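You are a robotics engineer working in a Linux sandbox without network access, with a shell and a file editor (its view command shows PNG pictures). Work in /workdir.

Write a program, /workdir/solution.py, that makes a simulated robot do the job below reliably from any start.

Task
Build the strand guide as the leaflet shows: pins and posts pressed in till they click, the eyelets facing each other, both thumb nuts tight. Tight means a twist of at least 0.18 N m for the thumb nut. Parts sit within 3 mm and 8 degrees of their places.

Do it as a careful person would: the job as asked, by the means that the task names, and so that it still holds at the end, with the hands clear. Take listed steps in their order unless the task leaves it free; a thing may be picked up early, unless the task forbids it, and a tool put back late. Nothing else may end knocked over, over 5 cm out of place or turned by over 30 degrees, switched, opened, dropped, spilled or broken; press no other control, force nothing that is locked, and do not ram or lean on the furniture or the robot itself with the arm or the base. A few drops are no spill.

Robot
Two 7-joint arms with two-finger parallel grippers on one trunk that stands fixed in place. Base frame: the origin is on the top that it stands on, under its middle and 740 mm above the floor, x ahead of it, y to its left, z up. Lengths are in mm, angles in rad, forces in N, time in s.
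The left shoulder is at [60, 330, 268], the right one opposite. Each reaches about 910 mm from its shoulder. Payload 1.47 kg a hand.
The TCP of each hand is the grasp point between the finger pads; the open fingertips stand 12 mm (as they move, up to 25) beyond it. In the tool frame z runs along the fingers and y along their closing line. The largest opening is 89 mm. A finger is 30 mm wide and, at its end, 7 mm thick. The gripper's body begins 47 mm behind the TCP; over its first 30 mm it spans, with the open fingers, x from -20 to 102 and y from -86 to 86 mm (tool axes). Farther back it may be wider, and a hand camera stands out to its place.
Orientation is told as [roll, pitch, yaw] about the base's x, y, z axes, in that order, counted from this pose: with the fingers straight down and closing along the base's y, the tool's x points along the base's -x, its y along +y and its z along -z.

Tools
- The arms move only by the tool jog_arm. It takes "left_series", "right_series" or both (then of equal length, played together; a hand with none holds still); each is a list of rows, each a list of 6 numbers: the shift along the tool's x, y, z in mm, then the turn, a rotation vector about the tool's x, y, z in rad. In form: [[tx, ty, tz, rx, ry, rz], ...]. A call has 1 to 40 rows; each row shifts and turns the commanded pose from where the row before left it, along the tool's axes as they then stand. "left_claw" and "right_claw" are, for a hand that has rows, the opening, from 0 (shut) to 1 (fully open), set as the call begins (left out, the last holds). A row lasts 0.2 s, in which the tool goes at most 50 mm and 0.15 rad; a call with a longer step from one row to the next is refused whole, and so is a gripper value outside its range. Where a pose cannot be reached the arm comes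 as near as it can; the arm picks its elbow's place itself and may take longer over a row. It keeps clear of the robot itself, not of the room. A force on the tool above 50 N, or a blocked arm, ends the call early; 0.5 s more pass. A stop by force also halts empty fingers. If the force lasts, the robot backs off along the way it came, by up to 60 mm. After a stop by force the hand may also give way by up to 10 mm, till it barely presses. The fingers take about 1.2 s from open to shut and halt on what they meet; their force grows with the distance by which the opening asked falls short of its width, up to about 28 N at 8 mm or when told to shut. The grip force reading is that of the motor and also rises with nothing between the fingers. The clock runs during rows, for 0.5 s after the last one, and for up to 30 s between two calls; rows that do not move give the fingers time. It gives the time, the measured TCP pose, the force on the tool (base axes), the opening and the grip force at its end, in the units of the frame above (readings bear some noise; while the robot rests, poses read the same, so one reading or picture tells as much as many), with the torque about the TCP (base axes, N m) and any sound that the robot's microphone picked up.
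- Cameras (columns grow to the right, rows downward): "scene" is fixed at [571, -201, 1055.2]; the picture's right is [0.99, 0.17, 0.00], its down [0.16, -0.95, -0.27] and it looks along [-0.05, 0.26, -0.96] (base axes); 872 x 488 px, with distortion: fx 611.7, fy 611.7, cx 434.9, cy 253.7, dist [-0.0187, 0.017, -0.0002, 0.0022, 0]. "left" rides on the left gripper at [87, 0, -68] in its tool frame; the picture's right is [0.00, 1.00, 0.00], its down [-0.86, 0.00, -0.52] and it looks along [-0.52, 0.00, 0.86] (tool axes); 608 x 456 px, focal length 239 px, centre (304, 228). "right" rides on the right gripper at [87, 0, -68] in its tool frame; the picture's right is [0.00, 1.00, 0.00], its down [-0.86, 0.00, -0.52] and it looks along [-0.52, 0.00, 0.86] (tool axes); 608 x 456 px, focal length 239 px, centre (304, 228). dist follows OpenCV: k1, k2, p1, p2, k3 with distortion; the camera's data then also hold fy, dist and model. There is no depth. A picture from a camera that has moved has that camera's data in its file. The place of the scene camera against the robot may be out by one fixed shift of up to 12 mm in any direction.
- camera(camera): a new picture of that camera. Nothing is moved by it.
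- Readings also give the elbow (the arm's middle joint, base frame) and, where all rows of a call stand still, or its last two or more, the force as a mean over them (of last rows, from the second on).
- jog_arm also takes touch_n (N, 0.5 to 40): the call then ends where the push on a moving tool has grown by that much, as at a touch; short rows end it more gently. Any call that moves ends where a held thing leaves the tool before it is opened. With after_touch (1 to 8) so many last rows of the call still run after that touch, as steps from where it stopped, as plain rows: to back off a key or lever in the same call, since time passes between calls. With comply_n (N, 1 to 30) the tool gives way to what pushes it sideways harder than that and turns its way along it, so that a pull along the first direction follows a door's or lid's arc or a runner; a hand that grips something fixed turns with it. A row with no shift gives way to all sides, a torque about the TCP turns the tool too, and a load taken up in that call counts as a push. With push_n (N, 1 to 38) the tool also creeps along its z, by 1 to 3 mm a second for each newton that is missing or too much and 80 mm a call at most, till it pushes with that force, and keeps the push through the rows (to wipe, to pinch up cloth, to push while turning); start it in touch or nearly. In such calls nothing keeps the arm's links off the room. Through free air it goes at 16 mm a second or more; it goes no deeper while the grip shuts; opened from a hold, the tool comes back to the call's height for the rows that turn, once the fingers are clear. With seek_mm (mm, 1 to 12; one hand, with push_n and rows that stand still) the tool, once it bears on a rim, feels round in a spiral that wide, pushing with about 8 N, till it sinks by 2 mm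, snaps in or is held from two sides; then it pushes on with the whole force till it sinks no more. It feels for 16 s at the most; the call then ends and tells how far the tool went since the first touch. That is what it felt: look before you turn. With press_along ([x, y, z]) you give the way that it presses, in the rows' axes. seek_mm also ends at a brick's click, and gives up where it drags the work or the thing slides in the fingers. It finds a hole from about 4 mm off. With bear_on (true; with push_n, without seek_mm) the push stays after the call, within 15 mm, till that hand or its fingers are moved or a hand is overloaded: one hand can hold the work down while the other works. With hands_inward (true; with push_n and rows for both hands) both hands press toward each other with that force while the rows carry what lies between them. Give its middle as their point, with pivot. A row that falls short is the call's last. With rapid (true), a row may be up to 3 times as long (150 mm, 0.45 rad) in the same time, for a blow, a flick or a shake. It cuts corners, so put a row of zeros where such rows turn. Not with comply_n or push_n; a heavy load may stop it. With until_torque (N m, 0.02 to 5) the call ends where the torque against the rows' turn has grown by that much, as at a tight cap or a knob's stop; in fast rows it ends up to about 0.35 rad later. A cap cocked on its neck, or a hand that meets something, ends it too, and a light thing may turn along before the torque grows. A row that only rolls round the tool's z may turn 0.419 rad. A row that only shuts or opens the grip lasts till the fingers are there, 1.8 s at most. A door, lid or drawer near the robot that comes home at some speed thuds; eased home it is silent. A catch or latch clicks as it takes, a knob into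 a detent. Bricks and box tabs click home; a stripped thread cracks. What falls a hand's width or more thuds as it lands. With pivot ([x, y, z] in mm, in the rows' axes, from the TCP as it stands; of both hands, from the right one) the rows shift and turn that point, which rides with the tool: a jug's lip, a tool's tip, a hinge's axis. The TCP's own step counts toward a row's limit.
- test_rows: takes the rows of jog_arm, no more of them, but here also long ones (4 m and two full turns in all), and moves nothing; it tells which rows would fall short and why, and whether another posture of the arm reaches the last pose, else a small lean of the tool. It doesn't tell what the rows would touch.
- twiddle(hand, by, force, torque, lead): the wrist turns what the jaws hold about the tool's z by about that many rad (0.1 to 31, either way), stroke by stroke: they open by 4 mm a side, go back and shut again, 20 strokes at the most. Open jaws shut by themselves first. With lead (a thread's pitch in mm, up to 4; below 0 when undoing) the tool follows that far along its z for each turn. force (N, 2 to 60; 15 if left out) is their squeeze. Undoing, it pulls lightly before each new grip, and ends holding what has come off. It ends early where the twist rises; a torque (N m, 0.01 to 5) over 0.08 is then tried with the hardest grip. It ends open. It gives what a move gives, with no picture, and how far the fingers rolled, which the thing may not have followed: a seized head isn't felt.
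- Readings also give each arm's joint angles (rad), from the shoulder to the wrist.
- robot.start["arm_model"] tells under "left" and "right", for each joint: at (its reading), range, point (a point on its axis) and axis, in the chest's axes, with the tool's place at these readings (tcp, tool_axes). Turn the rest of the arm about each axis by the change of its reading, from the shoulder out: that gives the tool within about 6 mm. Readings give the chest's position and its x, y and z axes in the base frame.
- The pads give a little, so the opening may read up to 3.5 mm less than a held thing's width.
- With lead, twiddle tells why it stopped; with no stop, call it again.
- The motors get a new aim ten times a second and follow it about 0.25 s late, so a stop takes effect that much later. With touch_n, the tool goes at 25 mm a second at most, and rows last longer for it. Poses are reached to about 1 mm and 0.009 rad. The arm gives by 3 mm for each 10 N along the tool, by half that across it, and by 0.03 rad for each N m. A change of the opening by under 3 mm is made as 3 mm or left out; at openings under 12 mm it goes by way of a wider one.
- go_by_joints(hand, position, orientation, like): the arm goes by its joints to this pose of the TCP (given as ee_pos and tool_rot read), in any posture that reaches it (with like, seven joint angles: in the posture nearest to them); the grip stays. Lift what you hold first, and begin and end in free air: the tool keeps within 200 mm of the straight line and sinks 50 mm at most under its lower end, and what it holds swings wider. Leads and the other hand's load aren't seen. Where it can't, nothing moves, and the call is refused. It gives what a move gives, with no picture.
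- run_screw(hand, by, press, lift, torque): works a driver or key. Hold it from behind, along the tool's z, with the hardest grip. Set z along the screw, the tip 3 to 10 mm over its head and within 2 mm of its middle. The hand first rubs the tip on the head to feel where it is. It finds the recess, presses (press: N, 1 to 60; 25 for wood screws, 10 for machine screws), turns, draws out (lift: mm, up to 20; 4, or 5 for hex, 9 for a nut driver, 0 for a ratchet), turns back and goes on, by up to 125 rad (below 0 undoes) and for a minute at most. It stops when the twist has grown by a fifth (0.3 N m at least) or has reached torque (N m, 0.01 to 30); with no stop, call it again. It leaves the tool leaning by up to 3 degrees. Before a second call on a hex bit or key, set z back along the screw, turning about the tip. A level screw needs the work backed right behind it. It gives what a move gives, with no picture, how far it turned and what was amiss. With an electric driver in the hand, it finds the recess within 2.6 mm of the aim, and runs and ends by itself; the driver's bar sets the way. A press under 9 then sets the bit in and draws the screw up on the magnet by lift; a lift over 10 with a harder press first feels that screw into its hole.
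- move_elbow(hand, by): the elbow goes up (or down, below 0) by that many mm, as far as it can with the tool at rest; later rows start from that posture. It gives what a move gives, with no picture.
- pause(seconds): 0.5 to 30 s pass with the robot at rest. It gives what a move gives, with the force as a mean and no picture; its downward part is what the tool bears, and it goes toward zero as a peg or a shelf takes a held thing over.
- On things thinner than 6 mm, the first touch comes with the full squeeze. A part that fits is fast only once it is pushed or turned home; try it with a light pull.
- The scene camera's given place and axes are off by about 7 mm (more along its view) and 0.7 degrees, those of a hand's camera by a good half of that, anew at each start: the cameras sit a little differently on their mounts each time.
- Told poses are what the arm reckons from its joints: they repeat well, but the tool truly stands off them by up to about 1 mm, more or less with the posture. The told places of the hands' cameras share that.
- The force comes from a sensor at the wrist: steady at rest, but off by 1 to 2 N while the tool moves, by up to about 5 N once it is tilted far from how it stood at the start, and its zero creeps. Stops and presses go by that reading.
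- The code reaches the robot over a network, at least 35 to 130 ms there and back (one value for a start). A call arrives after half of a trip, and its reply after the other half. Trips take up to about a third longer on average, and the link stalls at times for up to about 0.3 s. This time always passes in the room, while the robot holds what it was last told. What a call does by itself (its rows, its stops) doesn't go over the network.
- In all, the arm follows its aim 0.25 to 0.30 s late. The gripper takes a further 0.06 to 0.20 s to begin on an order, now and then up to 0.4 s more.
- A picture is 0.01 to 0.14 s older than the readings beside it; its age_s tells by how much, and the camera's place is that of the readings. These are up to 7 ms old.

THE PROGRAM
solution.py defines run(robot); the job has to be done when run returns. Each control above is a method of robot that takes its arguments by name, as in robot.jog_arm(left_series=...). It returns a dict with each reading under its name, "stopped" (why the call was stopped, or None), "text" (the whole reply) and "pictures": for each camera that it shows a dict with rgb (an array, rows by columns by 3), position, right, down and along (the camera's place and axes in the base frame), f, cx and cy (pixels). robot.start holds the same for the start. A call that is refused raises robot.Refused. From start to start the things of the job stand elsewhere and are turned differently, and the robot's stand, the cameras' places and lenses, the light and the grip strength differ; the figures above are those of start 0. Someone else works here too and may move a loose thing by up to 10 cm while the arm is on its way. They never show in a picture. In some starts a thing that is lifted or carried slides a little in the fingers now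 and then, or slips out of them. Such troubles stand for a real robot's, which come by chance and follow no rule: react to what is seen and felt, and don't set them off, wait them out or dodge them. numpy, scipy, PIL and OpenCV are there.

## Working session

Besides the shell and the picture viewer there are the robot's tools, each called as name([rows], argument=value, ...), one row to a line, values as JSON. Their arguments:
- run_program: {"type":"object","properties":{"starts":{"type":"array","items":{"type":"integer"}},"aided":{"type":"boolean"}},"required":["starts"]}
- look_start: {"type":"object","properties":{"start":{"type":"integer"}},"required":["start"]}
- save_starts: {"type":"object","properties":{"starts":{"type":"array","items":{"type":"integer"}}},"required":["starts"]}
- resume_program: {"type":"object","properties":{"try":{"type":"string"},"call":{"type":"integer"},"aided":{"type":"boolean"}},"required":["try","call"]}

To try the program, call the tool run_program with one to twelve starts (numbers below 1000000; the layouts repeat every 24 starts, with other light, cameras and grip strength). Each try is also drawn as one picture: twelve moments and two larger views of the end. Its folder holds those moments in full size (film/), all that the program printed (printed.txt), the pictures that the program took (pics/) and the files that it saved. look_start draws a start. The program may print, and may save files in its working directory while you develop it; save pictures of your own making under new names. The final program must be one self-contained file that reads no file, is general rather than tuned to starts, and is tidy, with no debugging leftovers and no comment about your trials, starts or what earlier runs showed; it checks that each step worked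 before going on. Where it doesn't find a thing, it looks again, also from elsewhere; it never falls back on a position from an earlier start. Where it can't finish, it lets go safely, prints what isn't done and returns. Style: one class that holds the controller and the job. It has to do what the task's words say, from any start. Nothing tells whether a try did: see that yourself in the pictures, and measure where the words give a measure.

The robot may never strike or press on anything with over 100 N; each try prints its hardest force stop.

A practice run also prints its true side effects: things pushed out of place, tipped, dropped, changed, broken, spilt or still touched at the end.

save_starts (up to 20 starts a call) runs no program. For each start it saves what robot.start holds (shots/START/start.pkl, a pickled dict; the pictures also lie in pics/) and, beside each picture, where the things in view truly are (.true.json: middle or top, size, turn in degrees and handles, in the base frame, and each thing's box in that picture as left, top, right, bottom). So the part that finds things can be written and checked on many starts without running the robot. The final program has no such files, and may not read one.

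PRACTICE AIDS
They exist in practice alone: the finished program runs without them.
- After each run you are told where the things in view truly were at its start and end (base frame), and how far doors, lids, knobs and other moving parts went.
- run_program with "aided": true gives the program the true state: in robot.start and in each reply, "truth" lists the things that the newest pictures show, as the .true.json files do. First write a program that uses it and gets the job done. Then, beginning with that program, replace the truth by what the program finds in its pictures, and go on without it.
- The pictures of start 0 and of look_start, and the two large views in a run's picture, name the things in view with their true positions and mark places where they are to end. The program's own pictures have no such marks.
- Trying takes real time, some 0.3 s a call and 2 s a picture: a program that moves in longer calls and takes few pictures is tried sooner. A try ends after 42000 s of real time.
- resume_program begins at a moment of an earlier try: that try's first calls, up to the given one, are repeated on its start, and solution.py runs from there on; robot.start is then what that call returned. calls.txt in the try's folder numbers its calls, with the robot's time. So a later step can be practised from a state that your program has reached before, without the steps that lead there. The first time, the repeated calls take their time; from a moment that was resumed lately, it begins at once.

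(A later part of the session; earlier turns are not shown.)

View /workdir/tmp/a.png

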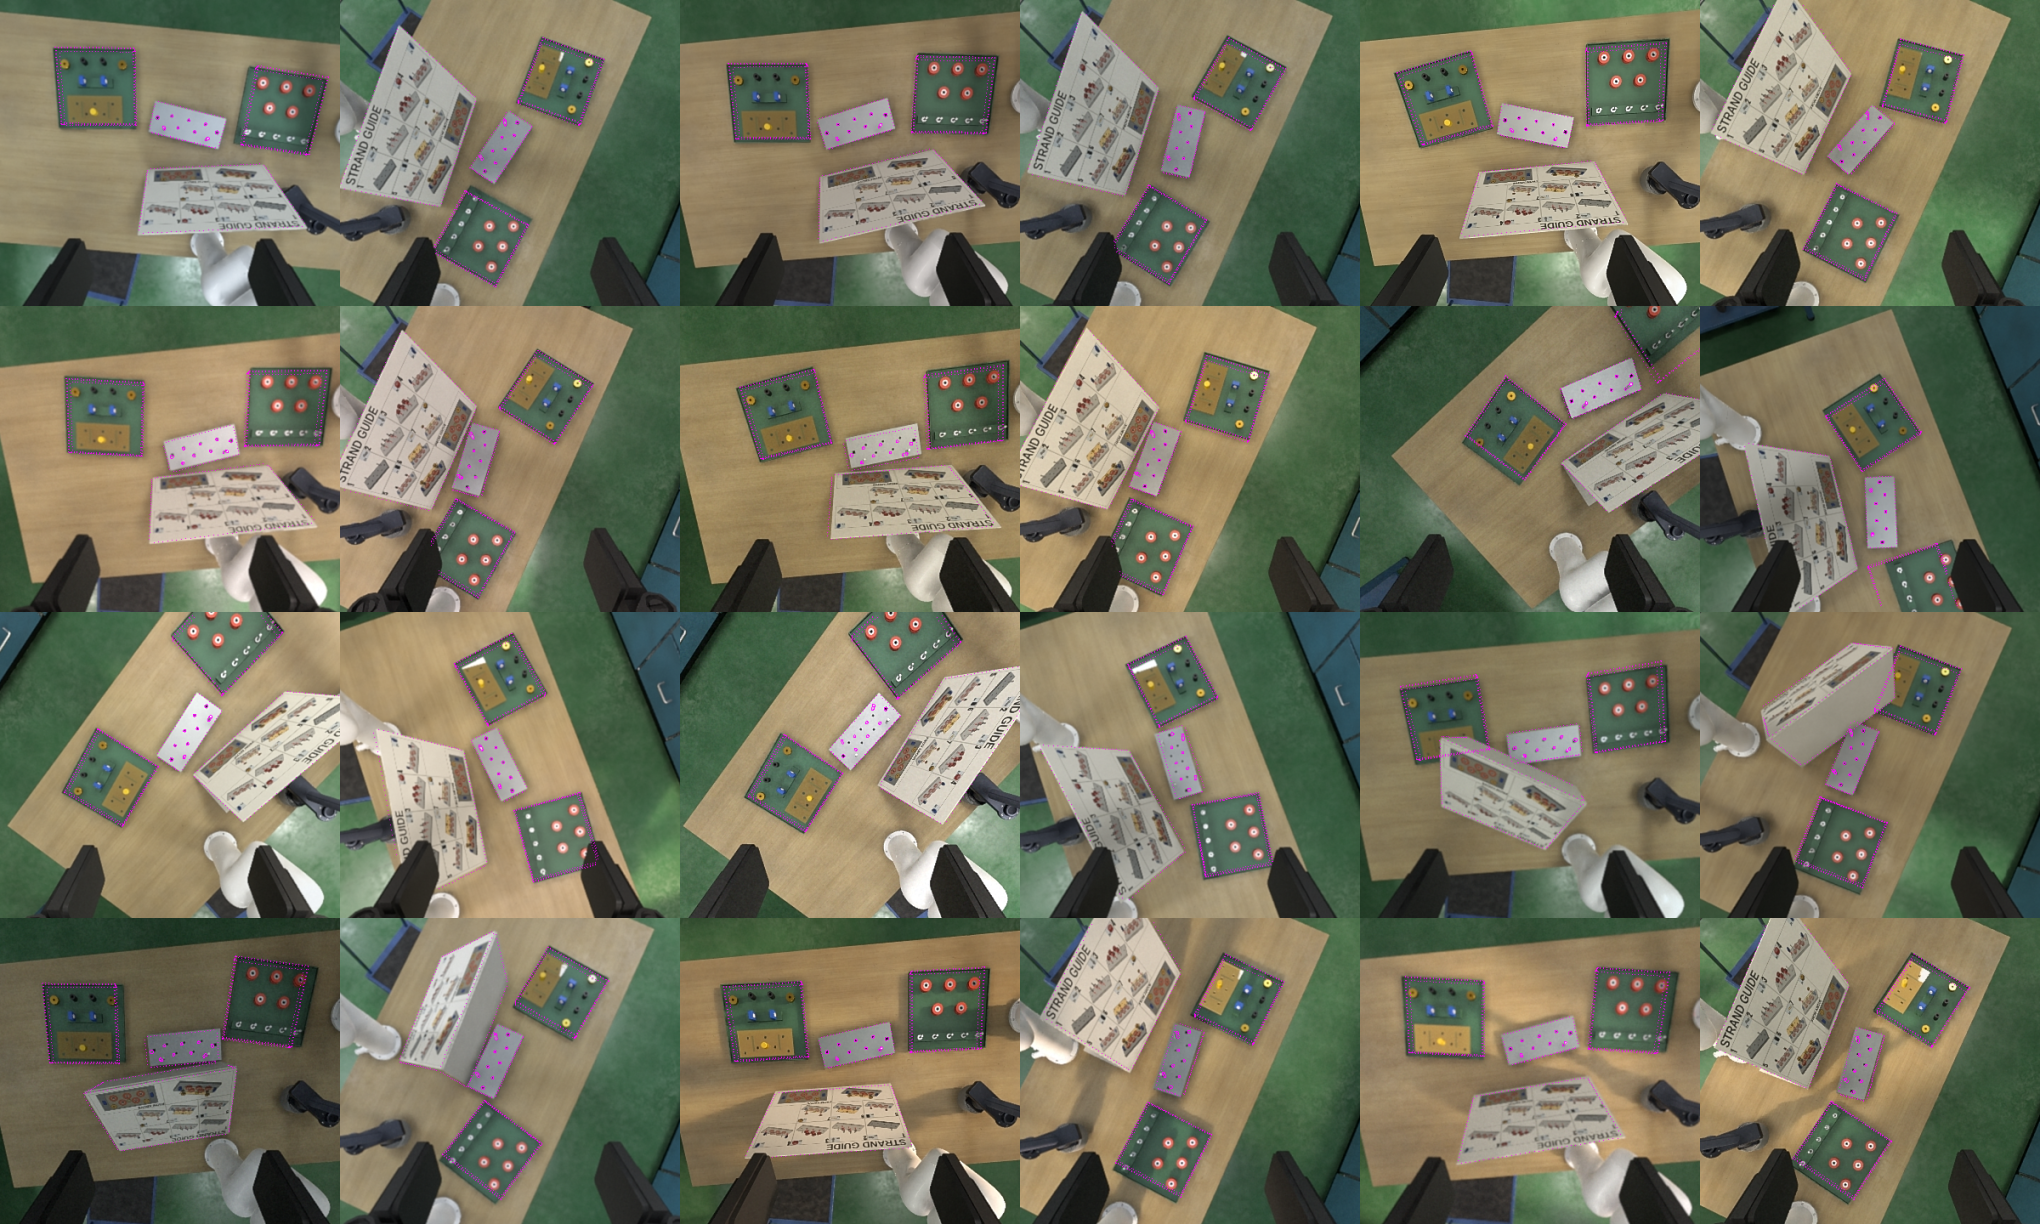

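```bash
cd /workdir && ls && wc -l src/*.py && cat src/a_geometry.py
```

```text
dev0.py
e.py
geo1.py
geo2.py
kin.py
kin2.py
lib0.py
pics
runs
shots
solution.py
src
start0
tmp
tools.py
vt.py
  288 src/a_geometry.py
  283 src/b_vision.py
  190 src/c_motion.py
  761 total
"""Builds the strand guide with two arms, guided by the hand cameras and by touch.

Lengths are in mm and angles in rad. A pose is a 4 x 4 matrix; a part's own frame
has its origin in the middle of its underside and its z up.
"""
from types import SimpleNamespace as Record

import cv2
import numpy as np
from numpy.linalg import inv, norm
from scipy.spatial.transform import Rotation

HANDS = ("left", "right")
UP = np.array([0.0, 0.0, 1.0])
FINGERS_DOWN = np.diag([-1.0, 1.0, -1.0])
FULL_OPENING = 88.8
CAMERA_PLACE = np.array([87.0, 0.0, -68.0])
CAMERA_PITCH = 0.543
HEADINGS = np.radians(np.arange(-180, 180, 10.0))

PIN_PLACES = [(30, 16.5), (-30, 16.5), (60, -16.5), (0, -16.5), (-60, -16.5)]
POST_PLACES = [(106, 0), (-106, 0)]
STUD_PLACES = [(75, 32), (-75, 32)]
BASE_TOP = 18.0
TRAY_FLOOR = 4.0
TRAY_RIM = 20.0
TRAY_HALF = (128.0, 120.0)
LEAFLET_WIDTH = 420.0
# Cross-sections (y, z) of the leaflet's stand; the printed sheet joins the first two corners.
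LEAFLET_SECTIONS = {
    "leaflet": np.array([(0.0, 4.0), (150.0, 264.0), (200.0, 0.0)]),
    "lying leaflet": np.array([(0.0, 198.0), (230.0, 4.0), (-35.0, 0.0)]),
}

# Solids are upright prisms (x, y, bottom, top, a, b): a box with half sides a and b, or
# a cylinder of radius a where b is 0. Marks are flat rings and squares (x, y, z, a, b).
SOLIDS = {
    "base": [(0, 0, 0, 18, 125, 52)] + [(x, y, 18, 58, 4, 0) for x, y in STUD_PLACES],
    "pin": [(0, 0, 0, 10, 4, 0), (0, 0, 10, 16, 8, 0), (0, 0, 16, 40, 4, 0)],
    "roller": [(0, 0, 0, 14, 18, 0)],
    "post": [(0, 0, 0, 10, 5, 5), (0, 0, 10, 34, 7, 13)],
    "sleeve": [(0, 0, 0, 22, 9, 0)],
    "guard": [(0, 2, 0, 5, 92, 44), (0, 12, 5, 25, 10, 0)],
    "nut": [(0, 0, 0, 7, 9, 0), (0, 0, 7, 16, 13.3, 0)],
    "tray": [(side * (TRAY_HALF[0] - 1.5), 0, 0, TRAY_RIM, 1.5, TRAY_HALF[1]) for side in (-1, 1)]
    + [(0, side * (TRAY_HALF[1] - 1.5), 0, TRAY_RIM, TRAY_HALF[0], 1.5) for side in (-1, 1)],
}
MARKS = {
    "base": [(x, y, 18, 4.1, 0) for x, y in PIN_PLACES]
    + [(x, y, 18, 5.1, 5.1) for x, y in POST_PLACES],
    "roller": [(0, 0, 14, 9.5, 0), (0, 0, 14, 4.5, 0)],
    "sleeve": [(0, 0, 22, 4.7, 0)],
    "guard": [(x, y, 5, 5, 0) for x, y in PIN_PLACES + STUD_PLACES],
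    "nut": [(0, 0, 16, 4, 0)],
}
# The solid by whose top a thing's colour is sought.
FACES = {kind: SOLIDS[kind][index] for kind, index in dict(
    base=0, pin=1, roller=0, post=1, sleeve=0, guard=0, nut=1).items()}
FACES["tray"] = (0, 0, 0, TRAY_RIM, *TRAY_HALF)
ROUND = ("pin", "roller", "sleeve", "nut")
LEVEL = np.array([10, 10, 0, 0, 0, 0.3])
MOUNT_ERRORS = np.array([1.5, 1.5, 1.5, 0.003, 0.003, 0.003])


# ---------------------------------------------------------------- poses

def frame(x=0.0, y=0.0, z=0.0, yaw=0.0):
    """Upright poses; the arguments broadcast."""
    x, y, z, yaw = np.broadcast_arrays(x, y, z, yaw)
    pose = np.zeros(x.shape + (4, 4))
    pose[..., 0, 0] = pose[..., 1, 1] = np.cos(yaw)
    pose[..., 1, 0], pose[..., 0, 1] = np.sin(yaw), -np.sin(yaw)
    pose[..., 2, 2] = pose[..., 3, 3] = 1
    pose[..., 0, 3], pose[..., 1, 3], pose[..., 2, 3] = x, y, z
    return pose


def rigid(axes, place):
    pose = np.eye(4)
    pose[:3, :3], pose[:3, 3] = axes, place
    return pose


def screw(step):
    """The pose made of a shift and a rotation vector."""
    return rigid(Rotation.from_rotvec(step[3:]).as_matrix(), step[:3])


def leaning(lean):
    """Tool axes with the camera on the +x side and the fingertips tipped toward that side."""
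    c, s = np.cos(lean), np.sin(lean)
    return np.array([[c, 0, s], [0, -1, 0], [s, 0, -c]])


def apply(pose, points):
    return points @ pose[..., :3, :3].swapaxes(-1, -2) + pose[..., None, :3, 3]


def raised(pose, by):
    return frame(z=by) @ pose


def yaw_of(pose):
    return np.arctan2(pose[..., 1, 0], pose[..., 0, 0])


def wrap(angle):
    return (angle + np.pi) % (2 * np.pi) - np.pi


def ramp(value, low, high):
    return np.clip((value - low) / (high - low), 0, 1)


def thing(kind, pose, solids=None):
    return Record(kind=kind, pose=pose, solids=solids or SOLIDS.get(kind, []), seated=False)


# ---------------------------------------------------------------- the arm

def chain(arm, joints):
    """Tool poses, joint points and joint axes for rows of joint angles."""
    turn = np.tile(np.eye(3), (len(joints), 1, 1))
    shift = np.tile(arm.chest, (len(joints), 1))
    points, axes = [], []
    for point, axis, angle in zip(arm.point, arm.axis, (joints - arm.at).T):
        points.append(turn @ point + shift)
        axes.append(turn @ axis)
        turn = turn @ Rotation.from_rotvec(np.outer(angle, axis)).as_matrix()
        shift = points[-1] - turn @ point
    tool = np.tile(np.eye(4), (len(joints), 1, 1))
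    tool[:, :3, :3], tool[:, :3, 3] = turn @ arm.tool_axes.T, turn @ arm.tcp + shift
    return tool, np.stack(points, 1), np.stack(axes, 1)


def solve(arm, poses, swung):
    """Joint angles for tool poses, and which poses they reach.

    The elbow is up. A swung shoulder is turned half way round, which brings the bulge
    of the upper arm to its other side.
    """
    offset = poses[:, :2, 3] - arm.point[0, :2]
    bearing = np.arctan2(offset[:, 1], offset[:, 0])
    stretch = ramp(norm(offset, axis=1), 250, 850)
    joints = np.zeros((len(poses), 7))
    joints[:, 0], joints[:, 1], joints[:, 3] = bearing, 1.1 * stretch - 0.2, 2.5 - 1.5 * stretch
    joints[:, 5], joints[:, 6] = 1.0, wrap(bearing - yaw_of(poses))
    if swung:
        joints[:, 0] = np.maximum(bearing, 0) - 2.9
        joints[:, 1], joints[:, 2] = -joints[:, 1], bearing - joints[:, 0]
    joints[:, ::2] *= np.sign(arm.axis_sign)
    free = [j for j in range(7) if j != (0 if swung else 2)]
    for _ in range(24):
        tool, points, axes = chain(arm, joints)
        turn = Rotation.from_matrix(poses[:, :3, :3] @ tool[:, :3, :3].swapaxes(1, 2))
        error = np.c_[poses[:, :3, 3] - tool[:, :3, 3], 250 * turn.as_rotvec()]
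        slopes = np.concatenate([np.cross(axes, tool[:, None, :3, 3] - points), 250 * axes], 2)
        slopes = slopes[:, free]
        damping = (9 + 0.2 * (error ** 2).sum(1))[:, None, None] * np.eye(6)
        step = np.linalg.solve(slopes @ slopes.swapaxes(1, 2) + damping, slopes @ error[..., None])
        joints[:, free] += step[..., 0]
        joints[:, 6] = wrap(joints[:, 6])
        joints[:, 3] = np.maximum(joints[:, 3], 0.5)
    return joints, norm(error, axis=1) < 0.5


def strain(arm, joints):
    """A cost that rises near joint limits, a straight elbow and a straight or twisted wrist."""
    slack = np.minimum(joints - arm.range[:, 0], arm.range[:, 1] - joints)[:, [1, 3, 4, 5, 6]]
    return (4 * (ramp(slack, 0.3, 0.1) ** 2).sum(1) + 100 * (slack.min(1) < 0.07)
            + 8 * ramp(joints[:, 3], 1.1, 0.55) ** 2 + 8 * ramp(joints[:, 5], 0.5, 0.1) ** 2
            + 8 * ramp(abs(joints[:, 4]), 0.6, 1.6) ** 2)


def tip_depth(opening):
    """How far the fingertips stand beyond the TCP."""
    return 24.9 - 13.3 * (opening / FULL_OPENING) ** 2.6


def finger_solids(opening):
    """The fingers and the linkage behind them as boxes in the tool's frame."""
    tip = tip_depth(opening)
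    boxes = [(0, 0, -130, tip - 40, 18, opening / 2 + 50)]
    for side in (-1, 1):
        boxes.append((0, side * (opening / 2 + 3.8), tip - 13, tip, 15, 3.8))
        boxes.append((0, side * (opening / 2 + 6), tip - 40, tip - 13, 15, 6))
    return boxes


def finger_points(opening):
    """Points on the faces of both fingers, in the tool's frame."""
    rim = [(0, 0), (7.6, 0), (11.5, 13), (0, 13), (12, 25), (12, 37), (28, 45)]
    return np.array([(x, side * (opening / 2 + y), tip_depth(opening) - z)
                     for side in (-1, 1) for y, z in rim for x in (-15, -7.5, 0, 7.5, 15)])


def arm_spheres(arm, joints):
    """Middles and radii of spheres that cover the arm and the hand's body, and the tool poses."""
    tool, points, axes = chain(arm, joints)
    shoulder, upper, elbow, wrist, flange = (points[:, j] for j in (1, 2, 3, 4, 6))
    side, hinge, reach = axes[:, 1], axes[:, 3], -np.sign(arm.axis_sign) * axes[:, 4]
    spheres = [(shoulder - 55 * side, 55), (shoulder + 0.375 * (upper - shoulder) - 60 * side, 70)]
    spheres += [(shoulder + t * (upper - shoulder), 48) for t in (0.3, 0.5, 0.7, 0.9)]
    spheres += [(elbow + v * hinge, 53) for v in (0, 45, 85)]
    spheres += [(elbow + t * (wrist - elbow) + v * hinge, 50) for t, v in ((0.15, 65), (0.3, 35))]
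    spheres += [(wrist + u * reach, 46) for u in (60, 120, 180)]
    spheres += [(wrist, 62), ((wrist + flange) / 2, 55), (flange, 50)]
    body = [(0, 0, -105, 44), (0, 30, -68, 21), (0, -30, -68, 21), (0, 60, -68, 21),
            (0, -60, -68, 21), (50, 0, -80, 20), (84, 0, -68, 24)]
    spheres += [(apply(tool, np.array([b[:3]]))[:, 0], b[3]) for b in body]
    return np.stack([s[0] for s in spheres], 1), np.array([s[1] for s in spheres]), tool


# ---------------------------------------------------------------- solids

def gap_to(item, points):
    """Distance of points from a thing, counting the room under it as taken."""
    local = apply(inv(item.pose), points)
    if item.kind in LEAFLET_SECTIONS:
        corners = LEAFLET_SECTIONS[item.kind]
        across, inside = np.inf, True
        for a, b in zip(corners, np.roll(corners, 1, 0)):
            offset, edge = local[..., 1:] - a, b - a
            foot = np.clip(offset @ edge / (edge @ edge), 0, 1)[..., None] * edge
            across = np.minimum(across, norm(offset - foot, axis=-1))
            inside = inside & (offset @ [-edge[1], edge[0]] > 0)
        return join(np.where(inside, -across, across), abs(local[..., 0]) - LEAFLET_WIDTH / 2)
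    gap = np.inf
    for x, y, _, top, a, b in item.solids:
        dx, dy = abs(local[..., 0] - x), abs(local[..., 1] - y)
        flat = join(dx - a, dy - b) if b else np.hypot(dx, dy) - a
        gap = np.minimum(gap, join(flat, local[..., 2] - top))
    return gap


def join(one, other):
    """Signed distance from the overlap of two shapes that are bounded at right angles."""
    return (np.hypot(np.maximum(one, 0), np.maximum(other, 0))
            + np.minimum(np.maximum(one, other), 0))


def hidden(points, eye, pose, solids, grow):
    """Which points the solids, grown by that much, hide from the eye."""
    local = apply(inv(pose), np.vstack([points, eye]))
    start, ray = local[:-1], local[-1] - local[:-1] + 1e-9
    covered = np.zeros(len(points), bool)
    for x, y, bottom, top, a, b in solids:
        origin = start - (x, y, (bottom + top) / 2)
        half = np.array([a, b or a, (top - bottom) / 2]) + grow
        ends = (-half - origin) / ray, (half - origin) / ray
        enter, leave = np.minimum(*ends).max(1), np.maximum(*ends).min(1)
        if not b:
            square = (ray[:, :2] ** 2).sum(1)
            middle = -(origin[:, :2] * ray[:, :2]).sum(1) / square
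            spread = middle ** 2 - ((origin[:, :2] ** 2).sum(1) - half[0] ** 2) / square
            spread = np.sqrt(np.maximum(spread, 0))
            enter, leave = np.maximum(enter, middle - spread), np.minimum(leave, middle + spread)
        covered |= np.maximum(enter, 0) < np.minimum(leave, 1)
    return covered


def border(x, y, z, a, b, step):
    """Points round a level ring or rectangle, and their tangents."""
    if not b:
        angle = np.linspace(0, 2 * np.pi, max(12, int(2 * np.pi * a / step)), endpoint=False)
        c, s = np.cos(angle), np.sin(angle)
        return np.c_[x + a * c, y + a * s, z + 0 * c], np.c_[-s, c, 0 * c]
    corners = np.array([(x + a, y + b, z), (x - a, y + b, z), (x - a, y - b, z), (x + a, y - b, z)])
    return merged([line(p, q, step) for p, q in zip(corners, np.roll(corners, 1, 0))])


def line(start, end, step):
    length = norm(np.subtract(end, start))
    count = max(3, int(length / step))
    tangent = np.subtract(end, start) / length
    along = (np.arange(count) + 1) / (count + 1) * length
    return start + along[:, None] * tangent, np.tile(tangent, (count, 1))


def merged(pieces):
    return tuple(np.concatenate(column) for column in zip(*pieces))


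def hull(solids):
    """Points round the lower rims of solids."""
    return np.vstack([border(x, y, bottom, a, b, 25)[0] for x, y, bottom, _, a, b in solids])
```

```bash
cd /workdir && cat src/b_vision.py
```

```text
# ---------------------------------------------------------------- pictures

def make_view(picture, tool, opening, mount):
    """A hand camera's picture, made ready for colour and edge searches."""
    left, _, right = np.linalg.svd(np.array([picture[k] for k in ("right", "down", "along")]).T)
    view = Record(told=rigid(left @ right, picture["position"]), f=picture["f"], tool=tool,
                  centre=np.array([picture["cx"], picture["cy"]]), opening=opening)
    view.pose = view.told @ mount
    rgb = np.asarray(picture["rgb"], np.float32)
    tone = np.sqrt(cv2.GaussianBlur(rgb, (0, 0), 0.6) + 8)
    dx, dy = (cv2.Scharr(tone, -1, *order) / 32 for order in ((1, 0), (0, 1)))
    view.edges = np.dstack([(dx * dx).sum(2), (dx * dy).sum(2), (dy * dy).sum(2)])
    view.soft_edges = cv2.GaussianBlur(view.edges, (0, 0), 0.9)
    view.grain = 0.1 + 2 * np.sqrt(np.median(view.edges[..., 0]))
    red, green, blue = np.log(cv2.blur(rgb, (3, 3)) + 8).transpose(2, 0, 1)
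    view.colour = np.stack([red - green - 0.12, blue - green + 0.28, green - 5])
    table = (abs(view.colour[:2]) < 0.12).all(0)
    if table.mean() > 0.03:
        view.colour -= np.median(view.colour[:, table], axis=1)[:, None, None]
    view.blocked = np.zeros(rgb.shape[:2], np.uint8)
    for x, y, bottom, top, a, b in finger_solids(opening):
        corners = [(x + i * (a + 3), y + j * (b + 3), z)
                   for i in (-1, 1) for j in (-1, 1) for z in (max(bottom, -60), top + 3)]
        block(view, apply(tool, np.array(corners)))
    view.blocked[int(0.88 * len(rgb)):] = 1
    return view


def project(view, points, pose=None):
    pose = view.pose if pose is None else pose
    local = (points - pose[:3, 3]) @ pose[:3, :3]
    return local[..., :2] / np.maximum(local[..., 2:], 1) * view.f + view.centre


def block(view, points):
    """Leaves what these points cover out of colour searches."""
    corners = np.clip(project(view, points), -9000, 9000).astype(np.int32)
    cv2.fillConvexPoly(view.blocked, cv2.convexHull(corners), 1)


def sample(image, pixels, mode=cv2.INTER_LINEAR):
    """Values at rows of pixels; not a number outside the picture."""
    rows = [cv2.remap(image, pixels[i:i + 30000].astype(np.float32), None, mode,
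                      borderValue=(np.nan,) * 4) for i in range(0, len(pixels), 30000)]
    return np.concatenate(rows)


def chart(view, kind):
    """How much each pixel looks like that kind of thing, the table's colour being the norm."""
    warm, cool, light = view.colour
    blue = ramp(cool, 0.45, 0.6)
    grey = ramp(cool, 0.06, 0.17) * ramp(warm, -0.33, -0.25) * ramp(warm, 0.1, 0) * (1 - blue)
    looks = {
        "roller": lambda: ramp(warm, 0.15, 0.35),
        "post": lambda: blue,
        "tray": lambda: ramp(warm, -0.2, -0.3) * (1 - blue),
        "guard": lambda: ramp(cool, -0.08, -0.18) * ramp(warm, -0.15, -0.05),
        "sleeve": lambda: -light / 0.6,
        "nut": lambda: np.maximum(ramp(cool, -0.2, -0.5) * ramp(warm, -0.15, -0.05), light / 0.4),
        "pin": lambda: grey,
    }.get(kind, lambda: grey * ramp(light, -0.9, -0.5))()
    return np.where(view.blocked, np.nan, looks).astype(np.float32)


def footprint(kind, margin):
    """Points that have a thing's colour, and points beside it that have not."""
    if kind in LEAFLET_SECTIONS:
        bend, top, foot = LEAFLET_SECTIONS[kind]
        ahead = (top - bend) / norm(top - bend)
        back, length = ((foot - bend) / norm(foot - bend), 200) if bend[1] > 50 else (-ahead, 0)
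        rims = [border(0, 150 - length / 2, 0, LEAFLET_WIDTH / 2 + m, 150 + length / 2 + m, 50)[0]
                for m in (-margin, margin)]
        return [np.c_[x, bend + np.outer(np.maximum(y, 0), ahead) - np.outer(np.minimum(y, 0), back)]
                for x, y, _ in (rim.T for rim in rims)]
    x, y, _, top, a, b = FACES[kind]
    if b:
        return [border(x, y, top, a + m, b + m, (a + b) / 8)[0] for m in (-margin, margin)]
    return [border(x, y, top, r, 0, r / 2)[0] for r in (0.72 * a, a + margin)]


def contrast(views, kind, poses, margin):
    """For each pose: how much more of the thing's colour lies within its border than round it."""
    charts = [chart(view, kind) for view in views]
    means = []
    for points in footprint(kind, margin):
        world = apply(poses, points).astype(np.float32)
        values = np.stack([sample(c, project(v, world)) for v, c in zip(views, charts)])
        seen = np.isfinite(values)
        means.append(np.nansum(values, (0, 2)) / np.maximum(seen.sum((0, 2)), 1))
        means[-1][seen.any(0).mean(1) < 0.6] = np.nan
    return np.nan_to_num(means[0] - means[1], nan=-1)


def spread(pose, reach, step, turns=(0.0,)):
    """Poses on a level grid round one pose."""
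    line_ = np.arange(-int(reach / step), int(reach / step) + 1) * step
    x, y, turn = (a.ravel() for a in np.meshgrid(line_, line_, turns))
    poses = frame(yaw=turn) @ rigid(pose[:3, :3], 0)
    poses[:, :3, 3] = pose[:3, 3] + np.c_[x, y, 0 * x]
    return poses


def peaks(poses, scores, least, apart, count):
    """The best poses that lie apart from each other."""
    scores, found = scores.copy(), []
    while len(found) < count and scores.max() > least:
        found.append(poses[scores.argmax()])
        scores[norm(poses[:, :2, 3] - found[-1][:2, 3], axis=1) < apart] = -1
    return found


def outline(view, item, others):
    """The thing's edges that the camera sees: points and tangents in the thing's own frame."""
    eye = view.pose[:3, 3]
    own_eye = apply(inv(item.pose), eye[None])[0]
    step = max(2.0, 3 * norm(own_eye) / view.f)
    pieces = [border(*mark, step) for mark in MARKS.get(item.kind, [])]
    if item.kind in LEAFLET_SECTIONS:
        bend, top, foot = LEAFLET_SECTIONS[item.kind]
        for p, q in ((bend, top), (foot, bend)):
            if (own_eye[1:] - p) @ (p[1] - q[1], q[0] - p[0]) > 0:
                half = LEAFLET_WIDTH / 2
                face = np.array([(-half, *p), (half, *p), (half, *q), (-half, *q)])
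                pieces += [line(m, n, 12) for m, n in zip(face, np.roll(face, 1, 0))]
    for x, y, bottom, top, a, b in item.solids:
        pace = max(step, (a + b) / 16)
        pieces += [border(x, y, z, a, b, pace) for z in (bottom, top)]
        if b:
            sides = [(x + i * a, y + j * b) for i in (-1, 1) for j in (-1, 1)]
        else:
            toward = own_eye[:2] - (x, y)
            angle = np.arccos(min(1, a / max(norm(toward), 1e-6)))
            sides = [(x + a * np.cos(t), y + a * np.sin(t))
                     for t in np.arctan2(toward[1], toward[0]) + np.array([-angle, angle])]
        pieces += [line((*side, bottom), (*side, top), pace) for side in sides]
    if not pieces:
        return np.zeros((0, 3)), np.zeros((0, 3))
    points, tangents = merged(pieces)
    world = apply(item.pose, points)
    pixels = project(view, world)
    runs = norm(project(view, apply(item.pose, points + tangents)) - pixels, axis=1)
    size = np.array(view.blocked.shape[::-1]) * (1, 0.88)
    shown = (pixels > 4).all(1) & (pixels < size - 4).all(1) & (runs > 0.25 * runs.max())
    shown &= ~hidden(world, eye, item.pose, item.solids, -0.2)
    shown &= ~hidden(world, eye, view.tool, finger_solids(view.opening), 1.0)
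    for other in others:
        if other.kind in LEAFLET_SECTIONS:
            share = np.linspace(0.02, 0.8, 14)[:, None, None]
            shown &= gap_to(other, world + share * (eye - world)).min(0) > 0
        elif other.kind not in ("tray", "guard"):
            shown &= ~hidden(world, eye, other.pose, other.solids, -0.2 if other.kind == "base" else 1)
    return points[shown], tangents[shown]


def crossing(view, poses, points, tangents):
    """Where edge points fall in the picture, and the directions across the edges there."""
    pixels = project(view, apply(poses, points))
    along = project(view, apply(poses, points + 0.5 * tangents)) - pixels
    along /= norm(along, axis=-1, keepdims=True) + 1e-9
    return pixels, along[..., ::-1] * (1, -1)


def strength(tensor, across):
    x, y = across[..., 0], across[..., 1]
    power = tensor[..., 0] * x * x + 2 * tensor[..., 1] * x * y + tensor[..., 2] * y * y
    return np.sqrt(np.maximum(np.nan_to_num(power), 0))


def match(view, item, poses, others=(), soft=True):
    """For each pose: how well the picture's edges follow the thing's outline (0 to 1)."""
    points, tangents = outline(view, item, others)
    if len(points) < 12:
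        return np.zeros(len(poses))
    pixels, across = crossing(view, poses, points, tangents)
    tensor = sample(view.soft_edges if soft else view.edges, pixels)
    over, along = strength(tensor, across), strength(tensor, across[..., ::-1] * (1, -1))
    return ((over - along) / (over + along + view.grain)).mean(1)


def edge_offsets(view, pixels, across, reach):
    """How far off each point the nearest strong edge lies, and how far to trust it."""
    steps = np.arange(-reach - 1, reach + 1.1, 0.5)
    places = pixels[:, None] + across[:, None] * steps[:, None]
    profile = strength(sample(view.edges, places, cv2.INTER_CUBIC), across[:, None])
    inner = profile[:, 2:-2]
    crest = (inner >= profile[:, 1:-3]) & (inner >= profile[:, 3:-1])
    rating = crest * inner * np.exp(-0.7 * (steps[2:-2] / reach) ** 2)
    rows, best = np.arange(len(pixels)), rating.argmax(1) + 2
    before, peak, after = (profile[rows, best + i] for i in (-2, 0, 2))
    fine = np.clip((after - before) / (2 * np.maximum(2 * peak - before - after, 1e-6)), -0.5, 0.5)
    return steps[best] + fine, ramp(rating.max(1), 0.6 * view.grain, 2.5 * view.grain)


def fit(views, item, others=(), freedom=None, reaches=(3, 2, 1.5, 1.5), mount=None):
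    """Moves the thing's pose till its outline lies on the pictures' edges.

    `freedom` gives the likely error of each shift and turn in the thing's frame. With
    `mount`, the camera's seat on the hand is fitted as well, and is returned.
    """
    freedom = np.array(LEVEL if freedom is None else freedom, float)
    moves = np.diag(np.r_[freedom, MOUNT_ERRORS * (mount is not None)])
    moves = moves[moves.any(1)]
    start, amounts = item.pose, np.zeros(len(moves))
    for reach in reaches:
        slopes, misses, trust = [], [], []
        for view in views:
            points, tangents = outline(view, item, others)
            if len(points) < 6:
                continue
            pixels, across = crossing(view, item.pose, points, tangents)
            offsets, weights = edge_offsets(view, pixels, across, reach)
            nudged = [project(view, apply(item.pose @ screw(0.01 * m[:6]), points),
                              view.pose @ screw(0.01 * m[6:])) for m in moves]
            slopes.append(100 * ((np.array(nudged) - pixels) * across).sum(2).T)
            misses.append(offsets)
            trust.append(weights)
        if not slopes:
            break
        slopes, misses, trust = (np.concatenate(a) for a in (slopes, misses, trust))
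        step = np.zeros(len(moves))
        for scale in (reach, reach / 2, reach / 3, reach / 3):
            weights = trust / (1 + ((misses - slopes @ step) / scale) ** 2)
            step = np.linalg.solve((slopes.T * weights) @ slopes + np.eye(len(moves)),
                                   (slopes.T * weights) @ misses - amounts)
        amounts += step
        item.pose = start @ screw((amounts @ moves)[:6])
        if mount is not None:
            for view in views:
                view.pose = view.told @ mount @ screw((amounts @ moves)[6:])
    return None if mount is None else mount @ screw((amounts @ moves)[6:])


def locate(views, item, others=(), reach=6.0, swivel=0.0):
    """Pins the thing down near where it is taken to be; returns how well its outline fits."""
    size = max(np.hypot(*solid[4:]) for solid in item.solids)
    pace = max(0.8, 1.3 * norm(views[0].pose[:3, 3] - item.pose[:3, 3]) / views[0].f)
    count = int(swivel * size / pace / 1.5)
    poses = spread(item.pose, reach, pace, np.linspace(-swivel, swivel, 2 * count + 1)
                   if count else (0.0,))
    item.pose = poses[sum(match(view, item, poses, others) for view in views).argmax()]
    fit(views, item, others, LEVEL * (1, 1, 0, 0, 0, item.kind not in ROUND))
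    return max(match(view, item, item.pose[None], others, soft=False)[0] for view in views)


def find_large(views, kind, height, middle, reach, count=1, others=()):
    """The likeliest things of a large, cornered kind, each with its outline's fit."""
    span = np.pi if kind in ("base", "guard", "tray") else 2 * np.pi
    poses = spread(frame(*middle[:2], height), reach, 20 if kind in LEAFLET_SECTIONS else 12,
                   np.arange(0, span, np.pi / 15))
    scores = contrast(views, kind, poses, 25 if kind in LEAFLET_SECTIONS else 14)
    found = []
    for pose in peaks(poses, scores, 0.2, 120, count):
        for reach_, step, turn, margin in ((24, 6, 0.05, 12), (6, 2, 0.015, 6)):
            near = spread(pose, reach_, step, turn * np.arange(-3, 4))
            ratings = contrast(views, kind, near, margin)
            pose = near[ratings.argmax()]
        options = [thing(kind, pose)]
        if kind in FACES:
            turn = np.pi / 2 if kind == "tray" else np.pi
            options.append(thing(kind, pose @ frame(y=2 * FACES[kind][1], yaw=turn)))
        for item in options:
            fit(views, item, others, LEVEL + (0, 0, 1, 0.006, 0.003, 0) * np.array(kind not in FACES),
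                reaches=(5, 3, 2, 1.5))
            fits = [match(view, item, item.pose[None], others)[0] for view in views]
            item.fit, item.colour = np.mean(sorted(fits)[-2:]), ratings.max()
        found.append(max(options, key=lambda item: item.fit))
    return found


def find_small(view, kind, height, middle, reach, others):
    """Upright parts of a small kind round a place, each with its outline's fit."""
    poses = spread(frame(*middle[:2], height), reach, 3, (0, np.pi / 3, 2 * np.pi / 3)
                   if kind == "post" else (0,))
    scores = contrast([view], kind, poses, 9)
    found = []
    for pose in peaks(poses, scores, 0.15, 22, 12):
        item = thing(kind, pose)
        item.fit = locate([view], item, others, 9, 1.6 * (kind == "post"))
        item.colour = contrast([view], kind, item.pose[None], 9)[0]
        found.append(item)
    return found
```

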